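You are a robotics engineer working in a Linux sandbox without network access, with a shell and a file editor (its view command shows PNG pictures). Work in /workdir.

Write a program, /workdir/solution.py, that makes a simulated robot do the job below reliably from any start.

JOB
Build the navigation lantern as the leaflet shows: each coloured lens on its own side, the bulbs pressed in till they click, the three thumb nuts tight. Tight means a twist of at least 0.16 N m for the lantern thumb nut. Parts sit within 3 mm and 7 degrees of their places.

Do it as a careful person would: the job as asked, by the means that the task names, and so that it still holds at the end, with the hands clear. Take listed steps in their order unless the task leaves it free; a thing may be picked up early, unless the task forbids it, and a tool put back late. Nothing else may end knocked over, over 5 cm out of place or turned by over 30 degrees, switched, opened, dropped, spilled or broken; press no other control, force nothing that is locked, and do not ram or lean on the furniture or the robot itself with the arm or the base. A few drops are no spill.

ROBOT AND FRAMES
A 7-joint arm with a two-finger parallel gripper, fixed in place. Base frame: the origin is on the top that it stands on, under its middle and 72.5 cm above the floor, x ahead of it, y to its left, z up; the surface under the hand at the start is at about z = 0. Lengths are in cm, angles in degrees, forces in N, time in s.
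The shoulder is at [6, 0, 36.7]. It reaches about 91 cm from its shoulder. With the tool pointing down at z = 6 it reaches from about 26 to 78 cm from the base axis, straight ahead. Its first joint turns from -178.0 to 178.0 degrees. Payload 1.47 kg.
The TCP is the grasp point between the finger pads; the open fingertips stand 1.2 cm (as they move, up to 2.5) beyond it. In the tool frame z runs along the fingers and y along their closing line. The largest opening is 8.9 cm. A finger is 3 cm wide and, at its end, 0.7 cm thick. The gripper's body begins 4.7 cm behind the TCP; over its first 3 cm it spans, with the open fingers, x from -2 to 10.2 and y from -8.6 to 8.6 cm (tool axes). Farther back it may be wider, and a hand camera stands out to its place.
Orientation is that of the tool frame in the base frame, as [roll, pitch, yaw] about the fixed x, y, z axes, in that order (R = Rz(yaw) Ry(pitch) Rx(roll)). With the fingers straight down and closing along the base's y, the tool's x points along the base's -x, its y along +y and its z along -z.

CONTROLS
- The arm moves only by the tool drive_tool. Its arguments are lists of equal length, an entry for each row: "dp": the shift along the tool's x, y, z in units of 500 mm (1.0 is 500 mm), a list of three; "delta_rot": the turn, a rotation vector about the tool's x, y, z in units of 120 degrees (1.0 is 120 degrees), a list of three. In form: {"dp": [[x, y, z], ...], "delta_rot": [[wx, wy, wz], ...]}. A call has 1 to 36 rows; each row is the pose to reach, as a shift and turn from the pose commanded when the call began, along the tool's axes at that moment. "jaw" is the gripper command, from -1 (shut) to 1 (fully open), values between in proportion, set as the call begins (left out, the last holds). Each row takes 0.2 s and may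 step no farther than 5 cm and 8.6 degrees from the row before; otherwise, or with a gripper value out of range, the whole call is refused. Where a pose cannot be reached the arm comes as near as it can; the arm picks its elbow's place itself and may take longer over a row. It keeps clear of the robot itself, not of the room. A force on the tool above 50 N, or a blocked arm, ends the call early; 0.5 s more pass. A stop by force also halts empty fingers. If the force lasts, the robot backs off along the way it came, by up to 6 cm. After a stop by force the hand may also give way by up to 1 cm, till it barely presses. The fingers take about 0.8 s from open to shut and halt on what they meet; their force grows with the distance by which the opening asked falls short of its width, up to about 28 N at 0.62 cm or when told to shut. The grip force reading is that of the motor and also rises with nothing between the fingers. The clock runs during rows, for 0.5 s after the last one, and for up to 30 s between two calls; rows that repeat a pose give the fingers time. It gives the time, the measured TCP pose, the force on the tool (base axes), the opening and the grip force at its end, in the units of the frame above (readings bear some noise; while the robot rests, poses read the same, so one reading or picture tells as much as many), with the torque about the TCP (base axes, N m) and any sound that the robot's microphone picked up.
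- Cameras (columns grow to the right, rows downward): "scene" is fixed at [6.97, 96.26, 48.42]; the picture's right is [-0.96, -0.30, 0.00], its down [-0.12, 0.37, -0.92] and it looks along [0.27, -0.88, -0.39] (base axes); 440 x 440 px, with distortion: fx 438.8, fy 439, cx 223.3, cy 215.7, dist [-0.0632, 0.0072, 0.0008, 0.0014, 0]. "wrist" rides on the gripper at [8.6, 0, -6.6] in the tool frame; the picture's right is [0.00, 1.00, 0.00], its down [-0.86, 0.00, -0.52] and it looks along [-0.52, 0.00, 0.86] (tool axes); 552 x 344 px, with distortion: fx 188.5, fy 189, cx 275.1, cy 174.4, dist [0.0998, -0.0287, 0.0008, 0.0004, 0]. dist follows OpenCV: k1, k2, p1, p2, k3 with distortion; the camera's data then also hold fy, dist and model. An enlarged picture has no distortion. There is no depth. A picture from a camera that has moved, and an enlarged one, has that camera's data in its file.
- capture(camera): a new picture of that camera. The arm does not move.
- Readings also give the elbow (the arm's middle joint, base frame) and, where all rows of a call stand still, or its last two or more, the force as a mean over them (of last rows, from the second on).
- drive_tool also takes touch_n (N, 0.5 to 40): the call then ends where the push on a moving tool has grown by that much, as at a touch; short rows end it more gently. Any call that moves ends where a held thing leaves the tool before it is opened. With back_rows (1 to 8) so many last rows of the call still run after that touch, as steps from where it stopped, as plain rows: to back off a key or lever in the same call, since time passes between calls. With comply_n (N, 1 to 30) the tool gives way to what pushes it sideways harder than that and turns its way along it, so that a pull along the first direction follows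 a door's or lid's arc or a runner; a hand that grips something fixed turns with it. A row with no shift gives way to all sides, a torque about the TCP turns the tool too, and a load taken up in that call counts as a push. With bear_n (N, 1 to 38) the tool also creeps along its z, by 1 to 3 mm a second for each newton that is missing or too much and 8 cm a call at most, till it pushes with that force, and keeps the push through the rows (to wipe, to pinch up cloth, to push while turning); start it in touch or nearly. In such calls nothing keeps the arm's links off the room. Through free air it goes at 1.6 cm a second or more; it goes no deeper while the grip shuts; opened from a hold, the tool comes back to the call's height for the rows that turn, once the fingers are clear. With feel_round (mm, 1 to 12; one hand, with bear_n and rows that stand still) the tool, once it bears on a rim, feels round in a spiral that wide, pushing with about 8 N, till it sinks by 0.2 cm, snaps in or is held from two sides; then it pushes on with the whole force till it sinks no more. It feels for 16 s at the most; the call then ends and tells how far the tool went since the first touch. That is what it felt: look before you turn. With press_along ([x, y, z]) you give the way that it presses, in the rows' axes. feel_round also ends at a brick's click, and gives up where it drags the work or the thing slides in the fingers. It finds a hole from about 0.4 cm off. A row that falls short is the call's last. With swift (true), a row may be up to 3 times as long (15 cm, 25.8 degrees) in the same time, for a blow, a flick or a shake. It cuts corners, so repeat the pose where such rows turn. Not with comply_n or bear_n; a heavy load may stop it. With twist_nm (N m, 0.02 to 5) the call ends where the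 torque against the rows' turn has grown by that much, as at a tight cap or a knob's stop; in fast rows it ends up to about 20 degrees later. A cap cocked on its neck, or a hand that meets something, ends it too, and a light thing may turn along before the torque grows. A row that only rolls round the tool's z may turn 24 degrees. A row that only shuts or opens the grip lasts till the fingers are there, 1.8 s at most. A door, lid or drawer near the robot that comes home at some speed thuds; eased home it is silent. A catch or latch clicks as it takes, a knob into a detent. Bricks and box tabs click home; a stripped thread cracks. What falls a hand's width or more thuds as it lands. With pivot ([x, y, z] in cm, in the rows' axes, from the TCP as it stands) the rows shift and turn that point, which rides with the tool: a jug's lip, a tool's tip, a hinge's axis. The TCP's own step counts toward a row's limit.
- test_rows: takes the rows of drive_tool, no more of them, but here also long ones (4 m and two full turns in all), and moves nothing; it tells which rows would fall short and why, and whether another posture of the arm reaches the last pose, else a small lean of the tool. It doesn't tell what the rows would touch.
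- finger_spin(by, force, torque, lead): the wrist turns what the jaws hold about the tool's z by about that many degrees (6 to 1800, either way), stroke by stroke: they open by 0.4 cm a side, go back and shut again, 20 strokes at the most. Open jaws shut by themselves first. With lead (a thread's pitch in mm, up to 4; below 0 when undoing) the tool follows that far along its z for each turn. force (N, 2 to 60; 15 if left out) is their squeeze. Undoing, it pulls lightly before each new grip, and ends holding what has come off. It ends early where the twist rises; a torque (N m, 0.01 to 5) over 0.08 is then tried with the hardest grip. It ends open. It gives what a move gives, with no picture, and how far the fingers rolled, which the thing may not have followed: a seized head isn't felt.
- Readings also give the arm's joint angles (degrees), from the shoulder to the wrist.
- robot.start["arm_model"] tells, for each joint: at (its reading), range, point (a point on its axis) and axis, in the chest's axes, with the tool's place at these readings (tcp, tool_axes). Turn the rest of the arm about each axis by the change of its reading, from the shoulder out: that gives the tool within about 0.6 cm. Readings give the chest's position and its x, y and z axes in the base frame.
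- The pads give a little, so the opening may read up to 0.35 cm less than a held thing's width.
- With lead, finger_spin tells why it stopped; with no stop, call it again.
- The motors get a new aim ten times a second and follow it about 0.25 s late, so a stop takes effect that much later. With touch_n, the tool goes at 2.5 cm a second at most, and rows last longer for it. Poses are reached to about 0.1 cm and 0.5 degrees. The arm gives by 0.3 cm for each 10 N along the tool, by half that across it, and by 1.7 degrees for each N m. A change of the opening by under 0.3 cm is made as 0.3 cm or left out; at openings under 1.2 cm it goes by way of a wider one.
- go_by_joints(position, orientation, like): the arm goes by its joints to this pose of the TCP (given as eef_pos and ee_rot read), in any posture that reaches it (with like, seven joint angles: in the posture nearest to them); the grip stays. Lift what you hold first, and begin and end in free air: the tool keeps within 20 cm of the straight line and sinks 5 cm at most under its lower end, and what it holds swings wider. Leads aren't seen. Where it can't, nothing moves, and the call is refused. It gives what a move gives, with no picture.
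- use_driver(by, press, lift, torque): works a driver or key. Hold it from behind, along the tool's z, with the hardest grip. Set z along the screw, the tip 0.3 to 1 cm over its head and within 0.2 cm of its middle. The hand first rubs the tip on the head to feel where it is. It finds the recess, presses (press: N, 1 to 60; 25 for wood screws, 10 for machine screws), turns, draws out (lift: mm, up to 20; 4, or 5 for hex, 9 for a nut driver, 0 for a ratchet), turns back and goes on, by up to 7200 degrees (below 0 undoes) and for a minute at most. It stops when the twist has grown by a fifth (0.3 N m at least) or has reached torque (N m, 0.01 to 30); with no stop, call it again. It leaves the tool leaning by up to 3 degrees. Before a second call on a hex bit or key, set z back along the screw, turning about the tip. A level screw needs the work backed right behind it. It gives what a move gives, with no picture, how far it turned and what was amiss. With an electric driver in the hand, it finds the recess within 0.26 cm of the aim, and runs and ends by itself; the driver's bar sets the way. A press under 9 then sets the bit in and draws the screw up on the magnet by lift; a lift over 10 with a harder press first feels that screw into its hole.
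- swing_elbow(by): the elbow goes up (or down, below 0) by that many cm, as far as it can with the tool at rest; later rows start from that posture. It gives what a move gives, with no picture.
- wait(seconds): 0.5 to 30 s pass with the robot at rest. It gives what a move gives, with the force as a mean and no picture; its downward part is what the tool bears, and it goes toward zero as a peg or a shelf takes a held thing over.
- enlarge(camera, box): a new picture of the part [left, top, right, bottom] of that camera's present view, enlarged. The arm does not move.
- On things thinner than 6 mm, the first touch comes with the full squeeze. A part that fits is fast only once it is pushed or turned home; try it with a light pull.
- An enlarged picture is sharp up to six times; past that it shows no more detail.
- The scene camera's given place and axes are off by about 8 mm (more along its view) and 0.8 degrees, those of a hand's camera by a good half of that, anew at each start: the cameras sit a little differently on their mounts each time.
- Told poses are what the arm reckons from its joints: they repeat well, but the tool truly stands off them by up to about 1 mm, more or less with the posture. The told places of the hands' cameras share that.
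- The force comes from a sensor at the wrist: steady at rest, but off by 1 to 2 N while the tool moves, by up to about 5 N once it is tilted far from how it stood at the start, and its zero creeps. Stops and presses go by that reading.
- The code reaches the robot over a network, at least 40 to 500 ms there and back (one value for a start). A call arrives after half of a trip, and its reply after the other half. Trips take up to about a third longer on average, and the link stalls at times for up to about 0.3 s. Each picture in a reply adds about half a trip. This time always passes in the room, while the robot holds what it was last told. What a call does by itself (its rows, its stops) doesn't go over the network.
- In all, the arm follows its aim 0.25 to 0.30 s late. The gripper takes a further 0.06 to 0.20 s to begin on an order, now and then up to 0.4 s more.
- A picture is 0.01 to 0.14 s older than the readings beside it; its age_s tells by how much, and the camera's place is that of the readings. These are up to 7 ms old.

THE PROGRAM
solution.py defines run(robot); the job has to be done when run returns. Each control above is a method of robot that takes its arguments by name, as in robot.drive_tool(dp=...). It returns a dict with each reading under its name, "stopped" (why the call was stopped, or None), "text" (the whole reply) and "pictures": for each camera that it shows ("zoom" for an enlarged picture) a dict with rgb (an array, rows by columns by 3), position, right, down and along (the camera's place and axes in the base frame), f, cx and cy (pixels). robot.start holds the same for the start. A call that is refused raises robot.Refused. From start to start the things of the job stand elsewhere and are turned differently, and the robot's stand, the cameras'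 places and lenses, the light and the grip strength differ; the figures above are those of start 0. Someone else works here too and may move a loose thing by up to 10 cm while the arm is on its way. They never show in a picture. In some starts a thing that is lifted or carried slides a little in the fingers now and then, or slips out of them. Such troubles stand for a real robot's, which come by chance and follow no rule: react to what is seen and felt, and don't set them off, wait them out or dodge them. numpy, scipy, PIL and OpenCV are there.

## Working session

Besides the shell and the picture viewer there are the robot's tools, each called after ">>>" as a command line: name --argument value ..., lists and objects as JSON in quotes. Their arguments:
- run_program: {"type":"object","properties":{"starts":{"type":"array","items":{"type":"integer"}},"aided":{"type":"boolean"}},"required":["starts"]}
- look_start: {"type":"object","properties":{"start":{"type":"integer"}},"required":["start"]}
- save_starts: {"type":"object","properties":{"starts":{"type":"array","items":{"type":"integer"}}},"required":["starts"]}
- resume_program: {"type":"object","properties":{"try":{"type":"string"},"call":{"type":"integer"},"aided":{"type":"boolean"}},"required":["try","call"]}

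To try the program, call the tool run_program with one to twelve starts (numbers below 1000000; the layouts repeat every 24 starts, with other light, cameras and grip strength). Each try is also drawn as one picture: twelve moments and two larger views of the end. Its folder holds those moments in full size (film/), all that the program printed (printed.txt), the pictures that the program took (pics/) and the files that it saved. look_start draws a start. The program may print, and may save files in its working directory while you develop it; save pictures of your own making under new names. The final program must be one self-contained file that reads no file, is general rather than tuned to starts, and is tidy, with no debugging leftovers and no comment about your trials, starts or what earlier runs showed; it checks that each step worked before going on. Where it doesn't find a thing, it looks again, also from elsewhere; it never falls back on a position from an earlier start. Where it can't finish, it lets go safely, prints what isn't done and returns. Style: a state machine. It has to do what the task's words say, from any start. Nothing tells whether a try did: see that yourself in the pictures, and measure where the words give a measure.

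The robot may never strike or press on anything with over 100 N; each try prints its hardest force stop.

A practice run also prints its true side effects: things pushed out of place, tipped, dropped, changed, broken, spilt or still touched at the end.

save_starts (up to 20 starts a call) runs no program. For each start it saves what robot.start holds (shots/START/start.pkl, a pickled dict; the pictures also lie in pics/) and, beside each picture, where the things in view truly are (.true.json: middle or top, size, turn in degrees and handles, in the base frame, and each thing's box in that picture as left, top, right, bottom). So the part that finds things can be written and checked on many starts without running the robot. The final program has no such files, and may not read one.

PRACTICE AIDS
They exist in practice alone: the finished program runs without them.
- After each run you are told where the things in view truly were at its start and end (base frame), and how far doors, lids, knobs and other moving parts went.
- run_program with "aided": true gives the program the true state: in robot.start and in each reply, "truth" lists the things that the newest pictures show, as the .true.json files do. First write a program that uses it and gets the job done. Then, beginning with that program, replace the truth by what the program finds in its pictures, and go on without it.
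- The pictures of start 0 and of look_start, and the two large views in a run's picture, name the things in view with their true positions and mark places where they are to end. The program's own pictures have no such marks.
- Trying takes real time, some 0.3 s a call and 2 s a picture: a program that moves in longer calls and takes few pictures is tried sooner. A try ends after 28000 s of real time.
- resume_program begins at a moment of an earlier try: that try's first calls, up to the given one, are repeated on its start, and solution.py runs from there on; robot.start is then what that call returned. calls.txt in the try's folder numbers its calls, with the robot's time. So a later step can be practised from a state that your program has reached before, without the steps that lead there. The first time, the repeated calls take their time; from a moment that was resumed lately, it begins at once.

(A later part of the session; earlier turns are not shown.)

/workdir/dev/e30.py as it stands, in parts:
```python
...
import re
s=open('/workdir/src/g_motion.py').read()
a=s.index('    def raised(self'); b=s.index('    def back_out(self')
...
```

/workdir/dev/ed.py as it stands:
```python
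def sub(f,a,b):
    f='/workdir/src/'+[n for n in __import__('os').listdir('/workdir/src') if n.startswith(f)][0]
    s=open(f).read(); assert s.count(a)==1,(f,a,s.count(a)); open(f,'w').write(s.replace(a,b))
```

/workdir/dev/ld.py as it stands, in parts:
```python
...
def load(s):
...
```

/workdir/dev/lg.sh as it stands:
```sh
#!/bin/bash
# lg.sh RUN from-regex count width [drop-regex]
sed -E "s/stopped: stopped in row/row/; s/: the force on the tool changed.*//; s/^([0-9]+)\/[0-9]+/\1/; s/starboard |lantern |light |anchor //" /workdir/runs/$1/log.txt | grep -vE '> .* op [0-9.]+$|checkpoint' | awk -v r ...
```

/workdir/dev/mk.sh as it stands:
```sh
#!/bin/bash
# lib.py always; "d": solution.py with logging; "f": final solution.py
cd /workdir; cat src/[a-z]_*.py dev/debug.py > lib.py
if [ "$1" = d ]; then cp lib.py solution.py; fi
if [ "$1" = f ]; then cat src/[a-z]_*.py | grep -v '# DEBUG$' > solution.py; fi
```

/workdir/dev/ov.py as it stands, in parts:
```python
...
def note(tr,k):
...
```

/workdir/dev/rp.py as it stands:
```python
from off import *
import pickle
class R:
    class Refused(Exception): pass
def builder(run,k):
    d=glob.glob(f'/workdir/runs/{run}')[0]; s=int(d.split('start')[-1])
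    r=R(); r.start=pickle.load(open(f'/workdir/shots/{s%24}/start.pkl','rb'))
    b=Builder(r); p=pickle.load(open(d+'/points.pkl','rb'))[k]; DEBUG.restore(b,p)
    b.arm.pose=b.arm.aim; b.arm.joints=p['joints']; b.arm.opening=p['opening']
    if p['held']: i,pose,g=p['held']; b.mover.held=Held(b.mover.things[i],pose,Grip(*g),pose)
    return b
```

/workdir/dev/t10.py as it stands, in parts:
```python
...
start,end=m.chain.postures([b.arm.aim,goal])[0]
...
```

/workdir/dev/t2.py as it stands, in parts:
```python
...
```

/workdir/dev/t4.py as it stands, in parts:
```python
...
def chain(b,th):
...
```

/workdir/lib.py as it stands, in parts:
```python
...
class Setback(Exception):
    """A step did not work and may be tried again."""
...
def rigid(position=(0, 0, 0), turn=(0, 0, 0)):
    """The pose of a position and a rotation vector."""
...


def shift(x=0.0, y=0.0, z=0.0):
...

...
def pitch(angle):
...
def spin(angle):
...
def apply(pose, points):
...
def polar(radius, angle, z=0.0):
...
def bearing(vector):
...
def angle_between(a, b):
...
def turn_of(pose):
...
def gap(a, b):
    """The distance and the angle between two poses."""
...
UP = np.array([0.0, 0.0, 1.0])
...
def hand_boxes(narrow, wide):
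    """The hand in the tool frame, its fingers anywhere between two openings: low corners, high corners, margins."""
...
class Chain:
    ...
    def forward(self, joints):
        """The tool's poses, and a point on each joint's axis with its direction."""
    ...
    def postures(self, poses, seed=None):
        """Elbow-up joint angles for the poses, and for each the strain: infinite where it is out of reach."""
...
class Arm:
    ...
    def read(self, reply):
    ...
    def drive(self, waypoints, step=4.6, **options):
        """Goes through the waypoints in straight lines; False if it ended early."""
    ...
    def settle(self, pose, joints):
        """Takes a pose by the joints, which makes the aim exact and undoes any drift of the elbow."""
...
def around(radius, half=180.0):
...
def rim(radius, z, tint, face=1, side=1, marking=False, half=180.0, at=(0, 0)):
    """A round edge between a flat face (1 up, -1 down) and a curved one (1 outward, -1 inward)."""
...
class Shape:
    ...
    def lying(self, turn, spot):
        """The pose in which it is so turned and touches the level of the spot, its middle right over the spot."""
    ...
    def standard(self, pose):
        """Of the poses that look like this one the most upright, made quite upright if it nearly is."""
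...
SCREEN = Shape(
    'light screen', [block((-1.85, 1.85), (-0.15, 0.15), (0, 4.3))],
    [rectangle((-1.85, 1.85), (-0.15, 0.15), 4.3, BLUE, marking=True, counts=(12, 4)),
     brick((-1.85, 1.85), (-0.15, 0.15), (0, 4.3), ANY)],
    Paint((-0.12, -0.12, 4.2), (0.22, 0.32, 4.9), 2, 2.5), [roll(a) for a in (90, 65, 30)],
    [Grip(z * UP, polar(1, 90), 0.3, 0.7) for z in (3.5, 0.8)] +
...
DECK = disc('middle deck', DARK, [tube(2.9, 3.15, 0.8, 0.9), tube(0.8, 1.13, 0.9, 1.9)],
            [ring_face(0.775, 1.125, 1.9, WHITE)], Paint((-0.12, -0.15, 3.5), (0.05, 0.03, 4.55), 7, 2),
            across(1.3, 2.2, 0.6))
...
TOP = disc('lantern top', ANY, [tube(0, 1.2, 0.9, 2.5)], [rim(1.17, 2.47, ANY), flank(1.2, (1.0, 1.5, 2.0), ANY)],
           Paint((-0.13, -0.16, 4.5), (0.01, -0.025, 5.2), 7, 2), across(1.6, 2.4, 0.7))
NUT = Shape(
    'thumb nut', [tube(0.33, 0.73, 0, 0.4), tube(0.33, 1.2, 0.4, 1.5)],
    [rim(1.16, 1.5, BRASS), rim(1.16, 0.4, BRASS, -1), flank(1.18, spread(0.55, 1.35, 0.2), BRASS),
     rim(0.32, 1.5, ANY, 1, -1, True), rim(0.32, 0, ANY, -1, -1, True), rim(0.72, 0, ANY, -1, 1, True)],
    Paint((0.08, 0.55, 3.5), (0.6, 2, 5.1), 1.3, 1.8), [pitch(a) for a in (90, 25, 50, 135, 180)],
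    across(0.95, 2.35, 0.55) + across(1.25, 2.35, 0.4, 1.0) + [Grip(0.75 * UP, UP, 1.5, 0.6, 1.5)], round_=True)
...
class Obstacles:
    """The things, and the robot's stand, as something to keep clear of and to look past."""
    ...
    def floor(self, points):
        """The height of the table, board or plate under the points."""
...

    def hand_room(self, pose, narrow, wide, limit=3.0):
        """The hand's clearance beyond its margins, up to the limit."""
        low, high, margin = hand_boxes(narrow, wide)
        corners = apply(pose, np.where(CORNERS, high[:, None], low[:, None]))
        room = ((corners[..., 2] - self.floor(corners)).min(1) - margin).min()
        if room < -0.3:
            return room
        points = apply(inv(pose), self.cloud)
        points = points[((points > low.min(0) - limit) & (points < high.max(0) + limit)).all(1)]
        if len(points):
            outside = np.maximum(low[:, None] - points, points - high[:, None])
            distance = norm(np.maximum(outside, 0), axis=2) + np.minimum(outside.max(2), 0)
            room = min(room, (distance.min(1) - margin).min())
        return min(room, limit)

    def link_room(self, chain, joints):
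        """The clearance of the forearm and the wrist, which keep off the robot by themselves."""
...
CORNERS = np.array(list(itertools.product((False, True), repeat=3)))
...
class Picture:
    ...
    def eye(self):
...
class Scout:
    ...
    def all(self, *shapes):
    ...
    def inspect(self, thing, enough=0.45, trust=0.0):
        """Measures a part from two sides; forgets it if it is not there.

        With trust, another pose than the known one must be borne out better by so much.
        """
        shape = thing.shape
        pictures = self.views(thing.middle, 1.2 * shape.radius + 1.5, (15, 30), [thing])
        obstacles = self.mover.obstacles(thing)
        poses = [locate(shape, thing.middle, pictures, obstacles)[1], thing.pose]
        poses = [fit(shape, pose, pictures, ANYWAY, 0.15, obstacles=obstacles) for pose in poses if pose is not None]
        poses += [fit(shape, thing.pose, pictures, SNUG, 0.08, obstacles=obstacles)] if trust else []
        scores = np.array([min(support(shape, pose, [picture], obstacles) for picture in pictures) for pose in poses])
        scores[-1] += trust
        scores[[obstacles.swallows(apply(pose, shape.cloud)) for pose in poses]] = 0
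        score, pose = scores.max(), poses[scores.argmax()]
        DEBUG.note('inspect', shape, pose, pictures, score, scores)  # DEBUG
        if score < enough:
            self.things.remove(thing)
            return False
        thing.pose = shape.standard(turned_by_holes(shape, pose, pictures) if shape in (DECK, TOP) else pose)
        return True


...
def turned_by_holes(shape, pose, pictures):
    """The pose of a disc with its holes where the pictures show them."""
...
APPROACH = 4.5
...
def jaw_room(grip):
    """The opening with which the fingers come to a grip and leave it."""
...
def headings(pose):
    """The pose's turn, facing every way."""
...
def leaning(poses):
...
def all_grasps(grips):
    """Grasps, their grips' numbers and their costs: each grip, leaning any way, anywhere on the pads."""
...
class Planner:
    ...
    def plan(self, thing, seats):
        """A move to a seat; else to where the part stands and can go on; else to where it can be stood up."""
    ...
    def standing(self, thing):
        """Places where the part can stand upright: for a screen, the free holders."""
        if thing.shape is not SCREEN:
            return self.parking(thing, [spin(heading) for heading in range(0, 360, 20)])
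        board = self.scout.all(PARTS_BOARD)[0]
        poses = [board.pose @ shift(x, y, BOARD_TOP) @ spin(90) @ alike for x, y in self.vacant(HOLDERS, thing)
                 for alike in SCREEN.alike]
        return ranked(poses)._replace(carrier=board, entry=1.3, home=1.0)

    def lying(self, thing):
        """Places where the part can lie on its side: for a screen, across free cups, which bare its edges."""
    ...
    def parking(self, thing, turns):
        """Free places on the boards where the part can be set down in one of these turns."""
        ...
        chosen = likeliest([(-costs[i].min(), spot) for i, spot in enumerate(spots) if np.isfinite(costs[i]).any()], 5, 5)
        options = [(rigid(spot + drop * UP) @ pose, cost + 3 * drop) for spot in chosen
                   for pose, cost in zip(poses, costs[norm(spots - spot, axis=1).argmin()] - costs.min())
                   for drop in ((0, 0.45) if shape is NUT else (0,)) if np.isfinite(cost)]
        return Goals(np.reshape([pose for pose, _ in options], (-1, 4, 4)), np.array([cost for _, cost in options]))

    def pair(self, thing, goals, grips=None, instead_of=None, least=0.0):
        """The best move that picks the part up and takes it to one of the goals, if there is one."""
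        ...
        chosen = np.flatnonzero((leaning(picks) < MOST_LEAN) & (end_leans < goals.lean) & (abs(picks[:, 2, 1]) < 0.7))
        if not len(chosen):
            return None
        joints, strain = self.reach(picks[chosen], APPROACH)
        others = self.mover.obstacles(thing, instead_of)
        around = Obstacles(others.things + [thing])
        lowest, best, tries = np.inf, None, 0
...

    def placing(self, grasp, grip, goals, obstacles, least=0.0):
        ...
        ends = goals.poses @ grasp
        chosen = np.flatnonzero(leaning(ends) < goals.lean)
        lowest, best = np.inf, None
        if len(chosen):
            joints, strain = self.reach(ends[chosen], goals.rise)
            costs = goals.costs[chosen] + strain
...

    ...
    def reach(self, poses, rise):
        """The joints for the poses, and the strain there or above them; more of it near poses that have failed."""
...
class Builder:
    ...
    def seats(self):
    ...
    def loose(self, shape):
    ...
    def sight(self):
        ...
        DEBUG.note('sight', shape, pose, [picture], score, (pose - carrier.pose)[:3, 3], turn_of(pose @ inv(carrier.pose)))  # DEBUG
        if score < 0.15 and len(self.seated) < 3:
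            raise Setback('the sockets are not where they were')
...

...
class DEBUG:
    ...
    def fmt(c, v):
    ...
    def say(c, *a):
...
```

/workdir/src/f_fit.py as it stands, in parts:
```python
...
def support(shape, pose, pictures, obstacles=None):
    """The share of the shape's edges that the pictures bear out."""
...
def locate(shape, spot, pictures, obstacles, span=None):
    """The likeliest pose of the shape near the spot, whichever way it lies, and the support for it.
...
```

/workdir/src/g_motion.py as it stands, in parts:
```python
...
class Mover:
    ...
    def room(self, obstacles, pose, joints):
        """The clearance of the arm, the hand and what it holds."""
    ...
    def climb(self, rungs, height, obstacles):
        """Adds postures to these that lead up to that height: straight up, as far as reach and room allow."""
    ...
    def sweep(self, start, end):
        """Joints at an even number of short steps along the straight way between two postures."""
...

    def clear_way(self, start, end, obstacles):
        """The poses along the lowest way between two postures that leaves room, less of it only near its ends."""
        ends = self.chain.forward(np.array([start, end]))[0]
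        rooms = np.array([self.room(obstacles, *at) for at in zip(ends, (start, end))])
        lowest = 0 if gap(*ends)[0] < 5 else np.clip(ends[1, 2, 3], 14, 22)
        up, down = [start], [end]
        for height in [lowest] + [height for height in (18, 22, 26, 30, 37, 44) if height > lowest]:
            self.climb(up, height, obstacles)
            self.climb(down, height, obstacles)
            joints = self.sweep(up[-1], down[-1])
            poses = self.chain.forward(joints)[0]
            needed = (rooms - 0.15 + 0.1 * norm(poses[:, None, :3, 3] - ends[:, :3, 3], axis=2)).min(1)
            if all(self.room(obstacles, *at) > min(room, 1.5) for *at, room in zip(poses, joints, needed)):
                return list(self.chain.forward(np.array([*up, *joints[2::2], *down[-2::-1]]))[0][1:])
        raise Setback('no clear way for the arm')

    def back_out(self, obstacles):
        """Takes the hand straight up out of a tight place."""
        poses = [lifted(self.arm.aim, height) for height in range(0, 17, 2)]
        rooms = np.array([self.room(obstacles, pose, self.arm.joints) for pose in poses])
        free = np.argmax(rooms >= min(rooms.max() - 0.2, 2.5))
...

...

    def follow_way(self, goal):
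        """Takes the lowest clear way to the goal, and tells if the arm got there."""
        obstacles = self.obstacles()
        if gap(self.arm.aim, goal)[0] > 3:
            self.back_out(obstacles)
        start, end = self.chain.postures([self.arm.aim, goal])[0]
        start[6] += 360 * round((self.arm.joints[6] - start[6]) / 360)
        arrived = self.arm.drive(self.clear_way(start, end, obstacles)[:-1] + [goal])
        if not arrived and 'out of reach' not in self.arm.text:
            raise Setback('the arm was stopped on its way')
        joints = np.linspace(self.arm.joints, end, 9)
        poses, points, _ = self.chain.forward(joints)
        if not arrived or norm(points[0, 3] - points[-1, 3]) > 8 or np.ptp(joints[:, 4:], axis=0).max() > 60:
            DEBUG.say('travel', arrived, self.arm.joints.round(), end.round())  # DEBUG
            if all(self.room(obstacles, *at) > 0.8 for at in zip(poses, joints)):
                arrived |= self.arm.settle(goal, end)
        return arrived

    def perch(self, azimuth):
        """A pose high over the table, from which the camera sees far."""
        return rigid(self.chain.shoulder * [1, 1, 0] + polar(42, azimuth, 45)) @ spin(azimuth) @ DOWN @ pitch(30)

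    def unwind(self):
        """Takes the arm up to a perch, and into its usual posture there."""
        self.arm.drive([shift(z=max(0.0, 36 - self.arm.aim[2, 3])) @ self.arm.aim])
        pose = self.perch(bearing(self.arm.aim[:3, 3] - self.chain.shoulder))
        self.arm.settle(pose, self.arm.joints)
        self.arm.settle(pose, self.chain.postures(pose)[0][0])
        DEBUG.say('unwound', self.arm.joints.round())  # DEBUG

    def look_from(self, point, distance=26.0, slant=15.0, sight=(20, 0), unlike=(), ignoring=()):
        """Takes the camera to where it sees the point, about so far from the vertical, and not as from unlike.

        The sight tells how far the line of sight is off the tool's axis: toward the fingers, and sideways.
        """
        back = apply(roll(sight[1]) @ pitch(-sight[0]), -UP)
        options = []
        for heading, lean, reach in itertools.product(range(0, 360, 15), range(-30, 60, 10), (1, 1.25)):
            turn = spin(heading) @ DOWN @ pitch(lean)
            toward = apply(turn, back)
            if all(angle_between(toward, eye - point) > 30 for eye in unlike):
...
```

```bash
cd /workdir/dev; cat > e42.py <<'EOF'
from ed import sub
import re
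f='/workdir/src/g_motion.py'; s=open(f).read()
a=s.index("    def clear_way("); b=s.index("    def back_out(")
s=s[:a]+'''    def clear_way(self, start, end, obstacles):
        """The lowest way between two postures that leaves room, less of it only near its ends.

        It is given as the postures that lead up from the start, and those that lead down to the end.
        """
        ends = self.chain.forward(np.array([start, end]))[0]
        rooms = np.array([self.room(obstacles, *at) for at in zip(ends, (start, end))])
        lowest = 0 if gap(*ends)[0] < 5 else np.clip(ends[1, 2, 3], 14, 22)
        up, down = [start], [end]
        for height in [lowest] + [height for height in (18, 22, 26, 30, 37, 44) if height > lowest]:
            self.climb(up, height, obstacles)
            self.climb(down, height, obstacles)
            joints = self.sweep(up[-1], down[-1])
            poses = self.chain.forward(joints)[0]
            needed = (rooms - 0.15 + 0.1 * norm(poses[:, None, :3, 3] - ends[:, :3, 3], axis=2)).min(1)
            if all(self.room(obstacles, *at) > min(room, 1.5) for *at, room in zip(poses, joints, needed)):
                return up, down[::-1]
        raise Setback('no clear way for the arm')

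'''+s[b:]
a=s.index("    def follow_way("); b=s.index("    def perch(")
s=s[:a]+'''    def follow_way(self, goal):
        """Takes the lowest clear way to the goal, and tells if the arm got there."""
        obstacles = self.obstacles()
        if gap(self.arm.aim, goal)[0] > 3:
            self.back_out(obstacles)
        up, down = self.clear_way(self.posture(self.arm.aim), self.chain.postures(goal)[0][0], obstacles)
        if not (self.trace(up[1:]) and self.cross(down[0], obstacles)):
            return False
        if obstacles.link_room(self.chain, self.posture(goal)) < 0:
            return False
        return self.trace(down[1:-1], goal)

    def posture(self, pose):
        """The joints that the arm would have in that pose, with its elbow as it is."""
        return self.chain.postures(pose, self.arm.joints)[0][0]

    def trace(self, postures, *last):
        """Takes the tool through its poses in these postures, the robot placing the elbow; tells if it got there."""
        poses = list(self.chain.forward(np.reshape(postures, (-1, 7)))[0])
        poses += [pose for pose in last if poses or max(gap(self.arm.aim, pose)) > 0.02]
        arrived = self.arm.drive(poses)
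        if not arrived and 'out of reach' not in self.arm.text:
            raise Setback('the arm was stopped on its way')
        return arrived

    def cross(self, end, obstacles):
        """Sweeps to a posture. A wide sweep goes by the joints where it can, lest the robot turn its wrist over."""
        joints = self.sweep(self.posture(self.arm.aim), end)
        wide = np.ptp(joints, axis=0).max() > 20
        for stage in np.array_split(joints[2::2], 1 + np.ptp(joints[:, 0]) // 70):
            if not (wide and self.swing(stage[-1], obstacles) or self.trace(stage)):
                return self.swing(end, obstacles)
        elbows = self.chain.forward(np.array([self.arm.joints, end]))[1][:, 3]
        if norm(elbows[0] - elbows[1]) > 8 or abs(self.arm.joints - end)[4:].max() > 60:
            DEBUG.say('travel', self.arm.joints.round(), end.round())  # DEBUG
            self.swing(end, obstacles)
        return True

    def swing(self, end, obstacles):
        """Goes to a posture by the joints, if there is room for that and the robot will."""
        joints = self.sweep(self.posture(self.arm.aim), end)
        poses = self.chain.forward(joints)[0]
        clear = all(self.room(obstacles, *at) > 0.8 for at in zip(poses, joints))
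        done = clear and self.arm.settle(poses[-1], end)
        DEBUG.say('swing', clear, done, int(np.ptp(joints, axis=0).max()), 'off', int(abs(self.arm.joints - end).max()), end.round())  # DEBUG
        return done

'''+s[b:]
open(f,'w').write(s)
sub('l_', "if score < 0.15 and len(self.seated) < 3:", "if score < 0.35 and len(self.seated) < 3:")
EOF
python e42.py; ./mk.sh; grep -h "sight sockets" ../runs/029*/log.txt | awk '{print $8}' | sort -n | awk '{a[NR]=$1} END{print NR,a[1],a[2],a[5],a[10],a[20],a[50],a[int(NR/2)]}'; grep -h "sight sockets" ../runs/029*/log.txt | head -1; cat t10.py
```

```text
253 t0.0) t0.0) t0.0) t0.0) t0.0) t0.0) t0.0)
147/325 #36 sight sockets (32.35 7.02 0.04|h-1.7 t0.0) 0.94 [-0.02 0.01 0] [0 0 0]
from rp import *
from t2 import boxes
import sys
run=sys.argv[1]; t0=float(sys.argv[2])
P=pickle.load(open(f'/workdir/runs/{run}/points.pkl','rb'))
k=[i for i,p in enumerate(P) if p['clock']>=t0][0]
b=builder(run,k); print(P[k]['why'],P[k]['clock'],b.arm.joints, DEBUG.fmt(b.arm.aim))
m=b.mover
def cw(start,end,ob):
    print('start',start.round(),'end',end.round())
    ends=m.chain.forward(np.array([start,end]))[0]
    rooms=np.array([m.room(ob,*at) for at in zip(ends,(start,end))]); print(rooms, DEBUG.fmt(ends[1]))
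    for height in (18,26,37,44):
        a,c=m.raised(start,height),m.raised(end,height)
        joints=m.sweep([start,a,c,end]); poses=m.chain.forward(joints)[0]
        r=np.array([m.room(ob,*at) for at in zip(poses,joints)]); i=r.argmin()
        print(height,a.round(),c.round(),len(r),i,r[i].round(2),DEBUG.fmt(poses[i]),'link',round(ob.link_room(m.chain,joints[i]),2),boxes(ob,poses[i],b.arm.opening)[:1])
if m.held:
    g=b.seats(); goal=b.planner.placing(inv(m.held.pose),m.held.grip,g,m.obstacles(),-0.13)[1]
    if goal is None: print('no seat'); g=b.planner.standing(b.thing); goal=b.planner.placing(inv(m.held.pose),m.held.grip,g,m.obstacles(),-0.13)[1]; print(DEBUG.fmt(goal))
    goal=shift(z=g.rise)@goal@inv(m.held.pose)
else:
    mv=b.planner.plan(b.thing,b.seats()); goal=lifted(b.thing.pose@mv.grasp,APPROACH); b.arm.opening=jaw_room(mv.grip); print(mv.grip)
start,end=m.chain.postures([b.arm.aim,goal])[0]
start[6]+=360*round((b.arm.joints[6]-start[6])/360)
import time; t=time.time(); w=m.clear_way(start,end,m.obstacles()); print(time.time()-t,[p[:3,3].round(1).tolist() for p in w])
```

```bash
cd /workdir/dev; cat > e43.py <<'EOF'
from ed import sub
sub('g_', """        up, down = self.clear_way(self.posture(self.arm.aim), self.chain.postures(goal)[0][0], obstacles)
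        if not (self.trace(up[1:]) and self.cross(down[0], obstacles)):
            return False
        if obstacles.link_room(self.chain, self.posture(goal)) < 0:
            return False
        return self.trace(down[1:-1], goal)
""", """        start, end = self.chain.postures([self.arm.aim, goal])[0]
        start[6] += 360 * round((self.arm.joints[6] - start[6]) / 360)
        up, down = self.clear_way(start, end, obstacles)
        return (self.trace(up[1:]) and self.cross(up[-1], down[0], obstacles)
                and obstacles.link_room(self.chain, self.posture(goal)) > 0 and self.trace(down[1:-1], goal))
""")
sub('g_', """    def cross(self, end, obstacles):
        \"\"\"Sweeps to a posture. A wide sweep goes by the joints where it can, lest the robot turn its wrist over.\"\"\"
        joints = self.sweep(self.posture(self.arm.aim), end)
        wide = np.ptp(joints, axis=0).max() > 20
        for stage in np.array_split(joints[2::2], 1 + np.ptp(joints[:, 0]) // 70):
""", """    def cross(self, start, end, obstacles):
        \"\"\"Sweeps to another posture: if it is far, by the joints where it can, lest the robot turn its wrist over.\"\"\"
        wide = abs(end - start).max() > 20
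        for stage in np.array_split(self.sweep(start, end)[2::2], 1 + abs(end[0] - start[0]) // 70):
""")
EOF
python e43.py; ./mk.sh; grep -h "sight sockets" ../runs/029*/log.txt | sed -E 's/.*\) ([0-9.]+) .*/\1/' | sort -n | awk '{a[NR]=$1} END{print NR,a[1],a[2],a[3],a[5],a[10],a[20],a[50],a[int(NR/2)]}'; ./lg.sh 029_start28 "inspect thumb nut.*t(8|9)[0-9]" 24 150 "checkpoint"; grep -n "checkpoint" ../runs/029_start28/log.txt | tail -14 | head -3
```

```text
253 0.03 0.04 0.04 0.07 0.08 0.12 0.18 0.42
1200 #232 inspect thumb nut (35.90 -32.67 0.91|h-14.5 t89.8) 0.80 [0.79 0.8]
1200 == PICK 15
1237 #233 last look thumb nut (35.79 -32.72 0.92|h-93.1 t89.8) 0.92 [-0.1 -0.05 0]
1242 closed 2.33 2.45 lean 0.19
1243 == CARRY 15
1252 == PARK 15
1255 lower to 0.00 with 3 at -0.19 [-0.7 -0.2 -0.9]
1258 == CHOOSE 15
1264 #234 inspect thumb nut (25.86 34.92 1.84|h41.1 t89.5) 0.73 [0.72 0.73]
1264 == PICK 15
1299 #235 last look thumb nut (25.82 34.97 1.84|h89.2 t89.5) 0.93 [-0.04 0.04 0]
1304 closed 2.52 2.62 lean 0.56
1306 == CARRY 15
1307 == PARK 15
1309 lower to 0.00 with 3 at 0.02 [-0.4 -0.3 -0.9]
1312 == CHOOSE 15
1318 #236 inspect thumb nut (26.04 35.10 1.80|h165.4 t89.7) 0.62 [0.61 0.62]
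1318 == PICK 15
1353 #237 last look thumb nut (26.02 35.09 1.81|h90.9 t89.7) 0.88 [-0.02 -0.01 0.01]
1358 closed 2.55 2.62 lean 0.32
1359 == CARRY 15
1361 == PARK 15
1363 lower to 0.00 with 3 at 0.01 [-0.6 -0.4 -0.8]
1366 == CHOOSE 15
462:1102/1879 checkpoint 20
540:1190/2057 checkpoint 21
549:1258/2173 checkpoint 22
```

```bash
cd /workdir/dev; python ov.py 029_start28 232r 234r 236 235r 233r; grep -n "thumb nut" ../runs/029_start28/log.txt | grep examine | cut -c1-120; python - <<'EOF'
import json,glob
for s in range(24):
    for f in glob.glob(f'/workdir/shots/{s}/pics/000_scene.true.json'):
        for t in json.load(open(f))['things']:
            if 'nut' in t['name'] and t['tilt']>5: print(s,t)
EOF
```

```text
29:82/193 #24 examine thumb nut (43.69 -23.22 0.87|h3.0 t1.5) 0.84
30:82/197 #25 examine thumb nut (35.31 -23.88 0.43|h163.7 t3.8) 0.89
31:82/200 #26 examine thumb nut (35.86 -32.51 1.16|h-129.3 t89.1) 0.85
2 {'name': 'lantern thumb nut', 'centre': [39.7, -5.0, 1.0], 'size': [2.4, 2.4, 1.5], 'yaw': -122.0, 'tilt': 32, 'foot_top_z': [-0.5, 2.5], 'box': [277, 255, 289, 266]}
4 {'name': 'lantern thumb nut', 'centre': [35.9, -33.5, 1.2], 'size': [2.4, 2.4, 1.5], 'yaw': 177.0, 'tilt': 90, 'foot_top_z': [-0.3, 2.6], 'box': [246, 212, 255, 219]}
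6 {'name': 'lantern thumb nut', 'centre': [6.3, -46.3, 1.1], 'size': [2.4, 2.4, 1.5], 'yaw': -10.0, 'tilt': 48, 'foot_top_z': [-0.5, 2.7], 'box': [320, 277, 335, 291]}
8 {'name': 'lantern thumb nut', 'centre': [34.4, -31.0, 1.1], 'size': [2.4, 2.4, 1.5], 'yaw': 35.0, 'tilt': 51, 'foot_top_z': [-0.5, 2.7], 'box': [262, 184, 270, 190]}
8 {'name': 'lantern thumb nut', 'centre': [25.5, -29.5, 1.1], 'size': [2.4, 2.4, 1.5], 'yaw': -134.0, 'tilt': 50, 'foot_top_z': [-0.3, 2.6], 'box': [290, 184, 298, 191]}
12 {'name': 'lantern thumb nut', 'centre': [45.7, -62.8, 1.1], 'size': [2.4, 2.4, 1.5], 'yaw': 3.0, 'tilt': 47, 'foot_top_z': [-0.5, 2.7], 'box': [290, 219, 300, 227]}
14 {'name': 'lantern thumb nut', 'centre': [46.4, -58.1, 0.9], 'size': [2.4, 2.4, 1.5], 'yaw': 81.0, 'tilt': 20, 'foot_top_z': [-0.2, 2.1], 'box': [365, 273, 377, 282]}
```

View /workdir/pics/v.png

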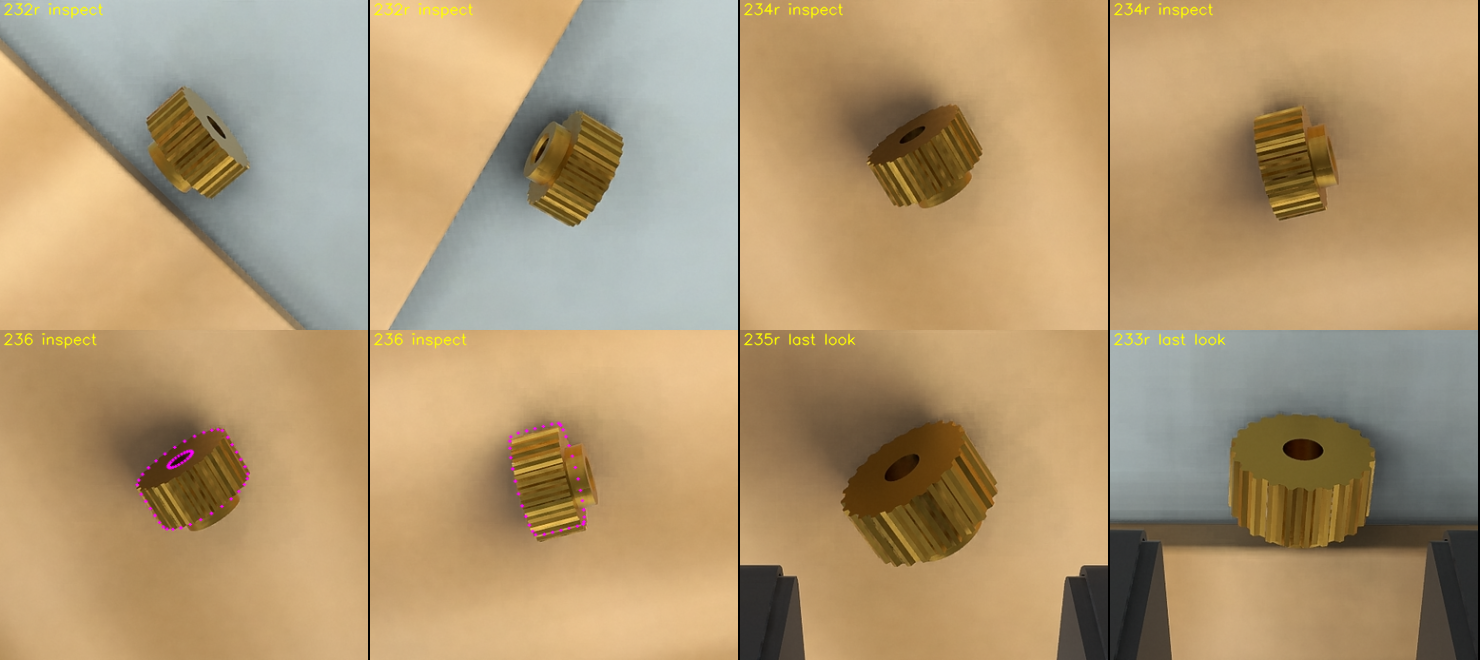

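```bash
cd /workdir/dev; cat > t23.py <<'EOF'
from rp import *
from ov import trace,note
tr=trace('029_start28')
for k in (232,234,236):
    _,shape,pose,pics=note(tr,k)
    fl=0 if k==232 else 0.9
    lift=fl-apply(pose,shape.cloud)[:,2].min()
    p2=fit(shape,shift(z=lift)@pose,pics,(1,1,0.01,10,10,10),0.15)
    p3=fit(shape,p2,pics,ANYWAY,0.1)
    print(k,DEBUG.fmt(pose),[round(support(shape,pose,[p]),2) for p in pics],DEBUG.fmt(p2),[round(support(shape,p2,[p]),2) for p in pics],DEBUG.fmt(p3),[round(support(shape,p3,[p]),2) for p in pics])
for cp in (21,22):
  for dz in (0.28,0.18):
    b=builder('029_start28',cp); nut=b.loose(NUT)[0]; b.thing=nut
    nut.pose=shift(z=dz)@note(tr,232 if cp==21 else 234)[2]
    t=time.time(); 
    m=b.planner.pair(nut,b.seats()); print('direct',m and 1)
    st=b.planner.standing(nut); m=b.planner.pair(nut,st)
    print(cp,dz,DEBUG.fmt(nut.pose),'%.0fs'%(time.time()-t),m and (leaning(nut.pose@m.grasp).round(),leaning(m.goal@m.grasp).round(),DEBUG.fmt(m.goal),m.grip.point,apply(inv(m.grasp),m.grip.point).round(2)))
EOF
OMP_NUM_THREADS=1 python t23.py
```

```text
232 (35.90 -32.67 0.91|h-14.5 t89.8) [0.8, 0.87] (36.01 -32.62 1.13|h-138.5 t85.5) [0.6, 0.79] (35.90 -32.67 0.92|h-169.2 t89.9) [0.79, 0.88]
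234 (25.86 34.92 1.84|h41.1 t89.5) [0.92, 0.73] (25.88 34.97 2.04|h79.0 t86.8) [0.79, 0.75] (25.86 34.92 1.84|h17.1 t89.6) [0.92, 0.74]
236 (26.04 35.10 1.80|h165.4 t89.7) [0.89, 0.62] (26.07 35.15 2.02|h85.2 t84.8) [0.67, 0.77] (26.02 35.12 1.85|h12.3 t88.6) [0.88, 0.62]
direct None
21 0.28 (35.90 -32.67 1.19|h-14.5 t89.8) 5s None
direct None
21 0.18 (35.90 -32.67 1.09|h-14.5 t89.8) 4s None
direct None
22 0.28 (25.86 34.92 2.12|h41.1 t89.5) 3s (np.float64(30.0), np.float64(60.0), '(25.79 33.91 0.84|h-60.0 t0.0)', array([0.  , 0.  , 1.25]), array([-0.55,  0.  ,  2.35]))
direct None
22 0.18 (25.86 34.92 2.02|h41.1 t89.5) 4s None
```

```bash
cd /workdir/dev; cat > e44.py <<'EOF'
from ed import sub
sub('d_', """    def hand_room(self""", """    def sunk(self, points):
        \"\"\"How deep the lowest of the points lies under the table, board or plate, if an error would explain it.\"\"\"
        lowest = points[points[:, 2].argmin()]
        depth = float(self.floor(lowest)) - lowest[2]
        return depth if 0.1 < depth < 0.45 else 0.0

    def hand_room(self""")
sub('h_', """        thing.pose = shape.standard(turned_by_holes(shape, pose, pictures) if shape in (DECK, TOP) else pose)
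""", """        pose = shape.standard(turned_by_holes(shape, pose, pictures) if shape in (DECK, TOP) else pose)
        thing.pose = shift(z=obstacles.sunk(apply(pose, shape.cloud))) @ pose
""")
sub('i_', """        \"\"\"Places where the part can stand upright: for a screen, the free holders.\"\"\"
        if thing.shape is not SCREEN:
""", """        \"\"\"Places where the part can stand: for a screen, the free holders; a nut may also lean on its rim.\"\"\"
        if thing.shape is NUT:
            return self.parking(thing, [turn for tilt in (0, 25, 48) for turn in headings(pitch(tilt))])
        if thing.shape is not SCREEN:
""")
sub('i_', """        options = [(rigid(spot + drop * UP) @ pose, cost + 3 * drop) for spot in chosen
                   for pose, cost in zip(poses, costs[norm(spots - spot, axis=1).argmin()] - costs.min())
                   for drop in ((0, 0.45) if shape is NUT else (0,)) if np.isfinite(cost)]
""", """        costs = costs + [angle_between(pose[:3, 2], UP) / 20 for pose in poses]
        options = [(rigid(spot + drop * UP) @ pose, cost + 3 * drop) for spot in chosen
                   for pose, cost in zip(poses, costs[norm(spots - spot, axis=1).argmin()] - costs.min())
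                   for drop in ((0, 0.3) if shape is NUT else (0,)) if np.isfinite(cost)]
""")
EOF
python e44.py; ./mk.sh; cat > t23.py <<'EOF'
from rp import *
from ov import trace,note
tr=trace('029_start28')
for cp,k in ((21,232),(22,234)):
  for dz,tilt in ((0.28,90),(0.18,90),(0,180),(0,135),(0,48)):
    b=builder('029_start28',cp); nut=b.loose(NUT)[0]; b.thing=nut
    nut.pose=shift(z=dz)@note(tr,k)[2]
    if tilt!=90: nut.pose=NUT.lying(spin(bearing(nut.pose[:3,2]))@pitch(tilt),nut.middle*[1,1,0]+(0.9*(cp==22))*UP)
    for i in range(4):
        t=time.time(); m=b.planner.plan(nut,b.seats())
        print(cp,dz,DEBUG.fmt(nut.pose),'%.0fs'%(time.time()-t),m and (int(leaning(nut.pose@m.grasp)),int(leaning(m.goal@m.grasp)),DEBUG.fmt(m.goal),apply(inv(m.grasp),m.grip.point).round(2).tolist()))
        if not m or m.goal[2,3]>10: break
        tl=angle_between(m.goal[:3,2],UP)
        nut.pose=NUT.lying(m.goal@np.eye(4)*1 if 0 else (rigid(turn=turn_of(m.goal)) if tl>35 else np.eye(4)),apply(m.goal,NUT.middle)*[1,1,0]+0.9*UP)
    print()
EOF
OMP_NUM_THREADS=1 python t23.py
```

```text
21 0.28 (35.90 -32.67 1.19|h-14.5 t89.8) 4s (9, 32, '(25.51 33.44 1.46|h60.0 t48.0)', [-1.05, 0.0, 1.94])
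21 0.28 (25.51 33.44 1.51|h60.0 t48.0) 0s (38, 10, '(33.38 0.76 13.74|h59.1 t0.0)', [0.55, 0.0, 1.94])

21 0.18 (35.90 -32.67 1.09|h-14.5 t89.8) 4s (0, 42, '(25.51 33.44 1.46|h60.0 t48.0)', [-1.05, -0.0, 1.94])
21 0.18 (25.51 33.44 1.51|h60.0 t48.0) 0s (38, 10, '(33.38 0.76 13.74|h59.1 t0.0)', [0.55, 0.0, 1.94])

21 0 (35.86 -33.41 1.50|h87.0 t180.0) 3s None

21 0 (35.88 -32.89 1.90|h87.0 t135.0) 11s (5, 40, '(25.49 35.12 2.03|h60.0 t90.0)', [-1.05, 0.0, 1.94])
21 0 (25.49 35.12 2.08|h51.3 t90.0) 4s (10, 32, '(25.51 33.44 1.46|h60.0 t48.0)', [-1.05, 0.0, 1.94])
21 0 (25.51 33.44 1.51|h60.0 t48.0) 0s (38, 10, '(33.38 0.76 13.74|h59.1 t0.0)', [0.55, 0.0, 1.94])

21 0 (35.89 -32.87 0.61|h-93.0 t48.0) 0s (38, 10, '(33.38 0.76 13.74|h59.1 t0.0)', [0.55, 0.0, 1.94])

22 0.28 (25.86 34.92 2.12|h41.1 t89.5) 4s (9, 32, '(25.51 33.44 1.46|h60.0 t48.0)', [-1.05, 0.0, 1.94])
22 0.28 (25.51 33.44 1.51|h60.0 t48.0) 0s (38, 10, '(33.38 0.76 13.74|h59.1 t0.0)', [0.55, 0.0, 1.94])

22 0.18 (25.86 34.92 2.02|h41.1 t89.5) 4s (9, 32, '(25.51 33.44 1.46|h60.0 t48.0)', [-1.05, 0.0, 1.94])
22 0.18 (25.51 33.44 1.51|h60.0 t48.0) 0s (38, 10, '(33.38 0.76 13.74|h59.1 t0.0)', [0.55, 0.0, 1.94])

22 0 (25.87 35.66 2.40|h-90.7 t180.0) 3s None

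22 0 (25.86 35.14 2.80|h-90.7 t135.0) 2s (45, 42, '(25.51 33.44 1.76|h60.0 t48.0)', [0.55, -0.0, 2.35])
22 0 (25.51 33.44 1.51|h60.0 t48.0) 0s (38, 10, '(33.38 0.76 13.74|h59.1 t0.0)', [0.55, 0.0, 1.94])

22 0 (25.86 35.12 1.51|h89.3 t48.0) 0s (38, 10, '(33.38 0.76 13.74|h59.1 t0.0)', [0.55, 0.0, 1.94])
```

```bash
cd /workdir/dev; cat > e45.py <<'EOF'
from ed import sub
sub('i_', """        if thing.shape is not SCREEN:
            return self.parking(thing, [turn for rest in thing.shape.rests[1:2] for turn in headings(rest)])
""", """        if thing.shape is not SCREEN:
            rests = thing.shape.rests[1:2] + [pitch(108)] * (thing.shape is NUT)
            return self.parking(thing, [turn for rest in rests for turn in headings(rest)])
""")
EOF
python e45.py; ./mk.sh; sed -i 's/for dz,tilt in .*/for dz,tilt in ((0,180),):/' t23.py; OMP_NUM_THREADS=1 python t23.py
```

```text
21 0 (35.86 -33.41 1.50|h87.0 t180.0) 3s None

22 0 (25.87 35.66 2.40|h-90.7 t180.0) 4s None
```

```bash
cd /workdir/dev; cat > t24.py <<'EOF'
from rp import *
b=builder('029_start28',22); nut=b.loose(NUT)[0]; b.thing=nut
nut.pose=NUT.lying(pitch(180),nut.middle*[1,1,0]+0.9*UP)
P=b.planner
others=b.mover.obstacles(nut); around=Obstacles(others.things+[nut])
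grasps,numbers,costs=all_grasps(NUT.grips); picks=nut.pose@grasps
ok=np.flatnonzero((leaning(picks)<62)&(abs(picks[:,2,1])<0.7)&(numbers%12==0))
res={}
for k in ok:
    g=NUT.grips[numbers[k]]; r=around.hand_room(picks[k],jaw_room(g)-0.1,jaw_room(g),0.4)
    if r>0: res.setdefault((int(round(leaning(picks[k]))),int(numbers[k])),[]).append(round(r,2))
print(res)
for tilt in (150,135,120,108,90):
    pl=P.parking(nut,headings(pitch(tilt))); m=P.pair(nut,pl); print(tilt,m and (int(leaning(nut.pose@m.grasp)),int(leaning(m.goal@m.grasp)),DEBUG.fmt(m.goal)))
EOF
OMP_NUM_THREADS=1 python t24.py
```

```text
{(0, 0): [np.float64(0.1), np.float64(0.25), np.float64(0.1), np.float64(0.25), np.float64(0.1), np.float64(0.25), np.float64(0.1), np.float64(0.25), np.float64(0.1), np.float64(0.25), np.float64(0.1), np.float64(0.25), np.float64(0.1), np.float64(0.25), np.float64(0.1), np.float64(0.25), np.float64(0.1), np.float64(0.25), np.float64(0.1), np.float64(0.25)], (10, 0): [np.float64(0.03), np.float64(0.03), np.float64(0.13), np.float64(0.13), np.float64(0.02), np.float64(0.21), np.float64(0.02), np.float64(0.21), np.float64(0.03), np.float64(0.03), np.float64(0.13), np.float64(0.13), np.float64(0.02), np.float64(0.21), np.float64(0.02), np.float64(0.21)], (20, 0): [np.float64(0.14), np.float64(0.14), np.float64(0.14), np.float64(0.14)], (30, 0): [np.float64(0.09), np.float64(0.09), np.float64(0.09), np.float64(0.09)], (40, 0): [np.float64(0.04), np.float64(0.04), np.float64(0.04), np.float64(0.04)], (50, 0): [np.float64(0.0), np.float64(0.0)], (0, 12): [np.float64(0.04), np.float64(0.04), np.float64(0.04), np.float64(0.04), np.float64(0.04), np.float64(0.04), np.float64(0.04), np.float64(0.04), np.float64(0.04), np.float64(0.04)]}
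150 (0, 30, '(25.60 33.59 2.74|h-120.0 t150.0)')
135 (10, 35, '(25.52 33.46 2.74|h-120.0 t135.0)')
120 (40, 20, '(25.46 33.36 2.62|h-120.0 t120.0)')
108 (50, 22, '(26.22 36.39 2.43|h60.0 t108.0)')
90 None
```

```bash
cd /workdir/dev; cat > e46.py <<'EOF'
from ed import sub
sub('d_', """    def hand_room(self, pose, narrow, wide, limit=3.0):
        \"\"\"The hand's clearance beyond its margins, up to the limit.\"\"\"
        low, high, margin = hand_boxes(narrow, wide)
        corners = apply(pose, np.where(CORNERS, high[:, None], low[:, None]))
        room = ((corners[..., 2] - self.floor(corners)).min(1) - margin).min()
        if room < -0.3:
            return room
""", """    def floor_room(self, poses, narrow, wide):
        \"\"\"The hand's height over the table, boards and plate beyond its margins, for each of the poses.\"\"\"
        low, high, margin = hand_boxes(narrow, wide)
        corners = np.where(CORNERS, high[:, None], low[:, None])
        corners = corners @ poses[:, None, :3, :3].transpose(0, 1, 3, 2) + poses[:, None, None, :3, 3]
        return ((corners[..., 2] - self.floor(corners)).min(2) - margin).min(1)

    def hand_room(self, pose, narrow, wide, limit=3.0):
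        \"\"\"The hand's clearance beyond its margins, up to the limit.\"\"\"
        room = self.floor_room(pose[None], narrow, wide)[0]
        if room < -0.3:
            return room
        low, high, margin = hand_boxes(narrow, wide)
""")
sub('i_', """        chosen = np.flatnonzero(leaning(ends) < goals.lean)
        lowest, best = np.inf, None
""", """        chosen = np.flatnonzero(leaning(ends) < goals.lean)
        chosen = chosen[obstacles.floor_room(ends[chosen], grip.width, jaw_room(grip)) >= least]
        lowest, best = np.inf, None
""")
sub('i_', "((0, 0.3) if shape is NUT else (0,))", "((0, 0.3, 0.8) if shape is NUT else (0,))")
sub('i_', """        if not len(chosen):
            return None
        joints, strain = self.reach(picks[chosen], APPROACH)
        others = self.mover.obstacles(thing, instead_of)
""", """        if not len(chosen):
            return None
        joints, strain = self.reach(picks[chosen], APPROACH)
        others = self.mover.obstacles(thing, instead_of)
""")
sub('i_', """        if thing.shape is not SCREEN:
            rests = thing.shape.rests[1:2] + [pitch(108)] * (thing.shape is NUT)
            return self.parking(thing, [turn for rest in rests for turn in headings(rest)])
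""", """        if thing.shape is not SCREEN:
            rests = thing.shape.rests[1:2] + [pitch(105)] * (thing.shape is NUT)
            return self.parking(thing, [turn for rest in rests for turn in headings(rest)])
""")
EOF
python e46.py; ./mk.sh; sed -i 's/for dz,tilt in .*/for dz,tilt in ((0,180),(0.28,90)):/; s/if tl>35 else/if tl>35 else/' t23.py; OMP_NUM_THREADS=1 python t23.py
```

```text
21 0 (35.86 -33.41 1.50|h87.0 t180.0) 8s (40, 35, '(25.50 35.14 3.18|h-120.0 t105.0)', [1.05, 0.0, 2.3])
21 0 (25.50 35.14 2.43|h-120.0 t105.0) 4s (15, 42, '(25.51 33.44 1.46|h60.0 t48.0)', [-1.05, -0.0, 1.94])
21 0 (25.51 33.44 1.51|h60.0 t48.0) 0s (38, 10, '(33.38 0.76 13.74|h59.1 t0.0)', [0.55, 0.0, 1.94])

21 0.28 (35.90 -32.67 1.19|h-14.5 t89.8) 6s (39, 2, '(25.51 33.44 1.46|h60.0 t48.0)', [1.05, 0.0, 1.94])
21 0.28 (25.51 33.44 1.51|h60.0 t48.0) 0s (38, 10, '(33.38 0.76 13.74|h59.1 t0.0)', [0.55, 0.0, 1.94])

22 0 (25.87 35.66 2.40|h-90.7 t180.0) 8s (40, 35, '(25.50 35.14 3.18|h-120.0 t105.0)', [1.05, 0.0, 2.3])
22 0 (25.50 35.14 2.43|h-120.0 t105.0) 4s (15, 42, '(25.51 33.44 1.46|h60.0 t48.0)', [-1.05, -0.0, 1.94])
22 0 (25.51 33.44 1.51|h60.0 t48.0) 0s (38, 10, '(33.38 0.76 13.74|h59.1 t0.0)', [0.55, 0.0, 1.94])

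22 0.28 (25.86 34.92 2.12|h41.1 t89.5) 5s (9, 32, '(25.51 33.44 1.46|h60.0 t48.0)', [-1.05, 0.0, 1.94])
22 0.28 (25.51 33.44 1.51|h60.0 t48.0) 0s (38, 10, '(33.38 0.76 13.74|h59.1 t0.0)', [0.55, 0.0, 1.94])
```

```bash
cd /workdir/dev; cat > e47.py <<'EOF'
from ed import sub
sub('l_', """        if score < 0.35 and len(self.seated) < 3:
""", """        if score < 0.35 and len(self.seated) < 3:
            self.counts['misfits'] += 3
""")
sub('l_', "if self.counts['misfits'] > (2 if self.seated else 0):", "if self.counts['misfits'] > 2:")
EOF
python e47.py; grep -hE "calibrated|scenery lantern base" ../runs/029_start30/log.txt | cut -c1-150; grep -h calibrated ../runs/029*/log.txt | sed -E 's/.*t0.0\) //' | cut -c1-36 | tr '\n' '|'
```

```text
8/21 #1 scenery lantern base (35.19 -31.74 0.17|h85.9 t0.0) 0.62
37/56 #2 calibrated sockets (35.03 -32.40 0.03|h86.0 t0.0) 0.87 0.59 0.80 0.17 0.20 0.14 0.21 (0.94 -0.47 -0.30|h-0.1 t0.8)
47/86 #4 scenery lantern base (35.23 -31.80 0.09|h86.0 t0.0) 0.64
77/126 #5 calibrated sockets (34.95 -32.43 0.11|h85.8 t0.0) 0.88 0.65 0.79 0.18 0.18 0.17 0.20 (1.05 -0.22 -0.28|h0.2 t0.8)
87/159 #7 scenery lantern base (35.15 -31.73 0.21|h85.9 t0.0) 0.66
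117/199 #8 calibrated sockets (35.16 -32.24 -0.09|h86.9 t0.0) 0.90 0.27 0.79 0.15 0.17 0.28 0.15 (0.44 -1.12 -0.19|h-0.8 t1.6)
127/230 #10 scenery lantern base (35.23 -31.79 0.13|h85.9 t0.0) 0.64
155/268 #11 calibrated sockets (35.02 -32.43 0.04|h85.9 t0.0) 0.87 0.60 0.82 0.18 0.18 0.15 0.21 (0.92 -0.39 -0.31|h0.0 t0.6)
164/293 #13 scenery lantern base (35.19 -31.81 0.22|h86.0 t0.0) 0.65
192/326 #14 calibrated sockets (36.11 -31.25 0.00|h86.7 t0.0) 0.93 0.77 0.83 0.95 0.89 0.92 0.81 (-0.68 -0.17 0.28|h-0.6 t0.5)
0.91 0.77 0.92 0.92 0.81 0.94 0.90 (|0.87 0.76 0.81 0.91 0.86 0.95 0.91 (|0.95 0.82 0.93 0.94 0.92 0.95 0.89 (|0.87 0.59 0.80 0.17 0.20 0.14 0.21 (|0.88 0.65 0.79 0.18 0.18 0.17 0.20 (|0.90 0.27 0.79 0.15 0.17 0.28 0.15 (|0.87 0.60 0.82 0.18 0.18 0.15 0.21 (|0.93 0.77 0.83 0.95 0.89 0.92 0.81 (|0.92 0.80 0.91 0.95 0.81 0.94 0.92 (|0.95 0.80 0.95 0.94 0.92 0.96 0.80 (|0.93 0.84 0.88 0.96 0.91 0.94 0.80 (|0.94 0.79 0.92 0.93 0.90 0.94 0.89 (|0.88 0.80 0.81 0.88 0.91 0.93 0.78 (|0.95 0.79 0.93 0.93 0.89 0.93 0.92 (|0.96 0.81 0.84 0.93 0.85 0.95 0.84 (|
```

```bash
cd /workdir/dev; cat > t25.py <<'EOF'
from rp import *
from ov import trace,note
tr=trace('029_start30')
for k in (2,5,8,11):
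    _,shape,pose,pics=note(tr,k); cam=pics[0].camera; cam.correction=np.eye(4)
    first=locate(SOCKETS if 0 else BASE,apply(pose,SOCKET_TOP*UP),[pics[0]],None)[1]
    first=fit(SOCKETS,shift(z=-first[2,3])@first,pics[:1],LEVEL,0.5)
    out=[]; t=time.time()
    for guess in [0*UP,*polar(0.7,range(0,360,45))]:
        cam.correction=rigid(guess); p=rigid(pics[0].told[:3,:3]@guess*[1,1,0])@first
        for reach in (0.8,0.3,0.1):
            p=fit(SOCKETS,shift(z=-p[2,3])@p,pics,(2,2,0.05,0,0,5),reach,camera_slack=(0.5,0.5,0.5,0.7,0.7,0.7))
        out.append(round(sorted(support(SOCKETS,p,[q]) for q in pics)[1],2))
    print(k,DEBUG.fmt(first),out,'%.1fs'%(time.time()-t))
EOF
OMP_NUM_THREADS=1 python t25.py
```

```text
2 (35.23 -31.81 0.02|h86.2 t0.0) [0.16, 0.17, 0.16, 0.16, 0.83, 0.83, 0.83, 0.19, 0.19] 2.0s
5 (35.24 -31.80 0.01|h86.2 t0.0) [0.18, 0.18, 0.17, 0.17, 0.81, 0.81, 0.81, 0.21, 0.22] 2.1s
8 (35.24 -31.80 0.02|h86.2 t0.0) [0.15, 0.14, 0.15, 0.18, 0.82, 0.82, 0.82, 0.16, 0.16] 2.3s
11 (35.23 -31.78 0.01|h86.2 t0.0) [0.18, 0.18, 0.18, 0.17, 0.83, 0.83, 0.83, 0.22, 0.16] 2.2s
```

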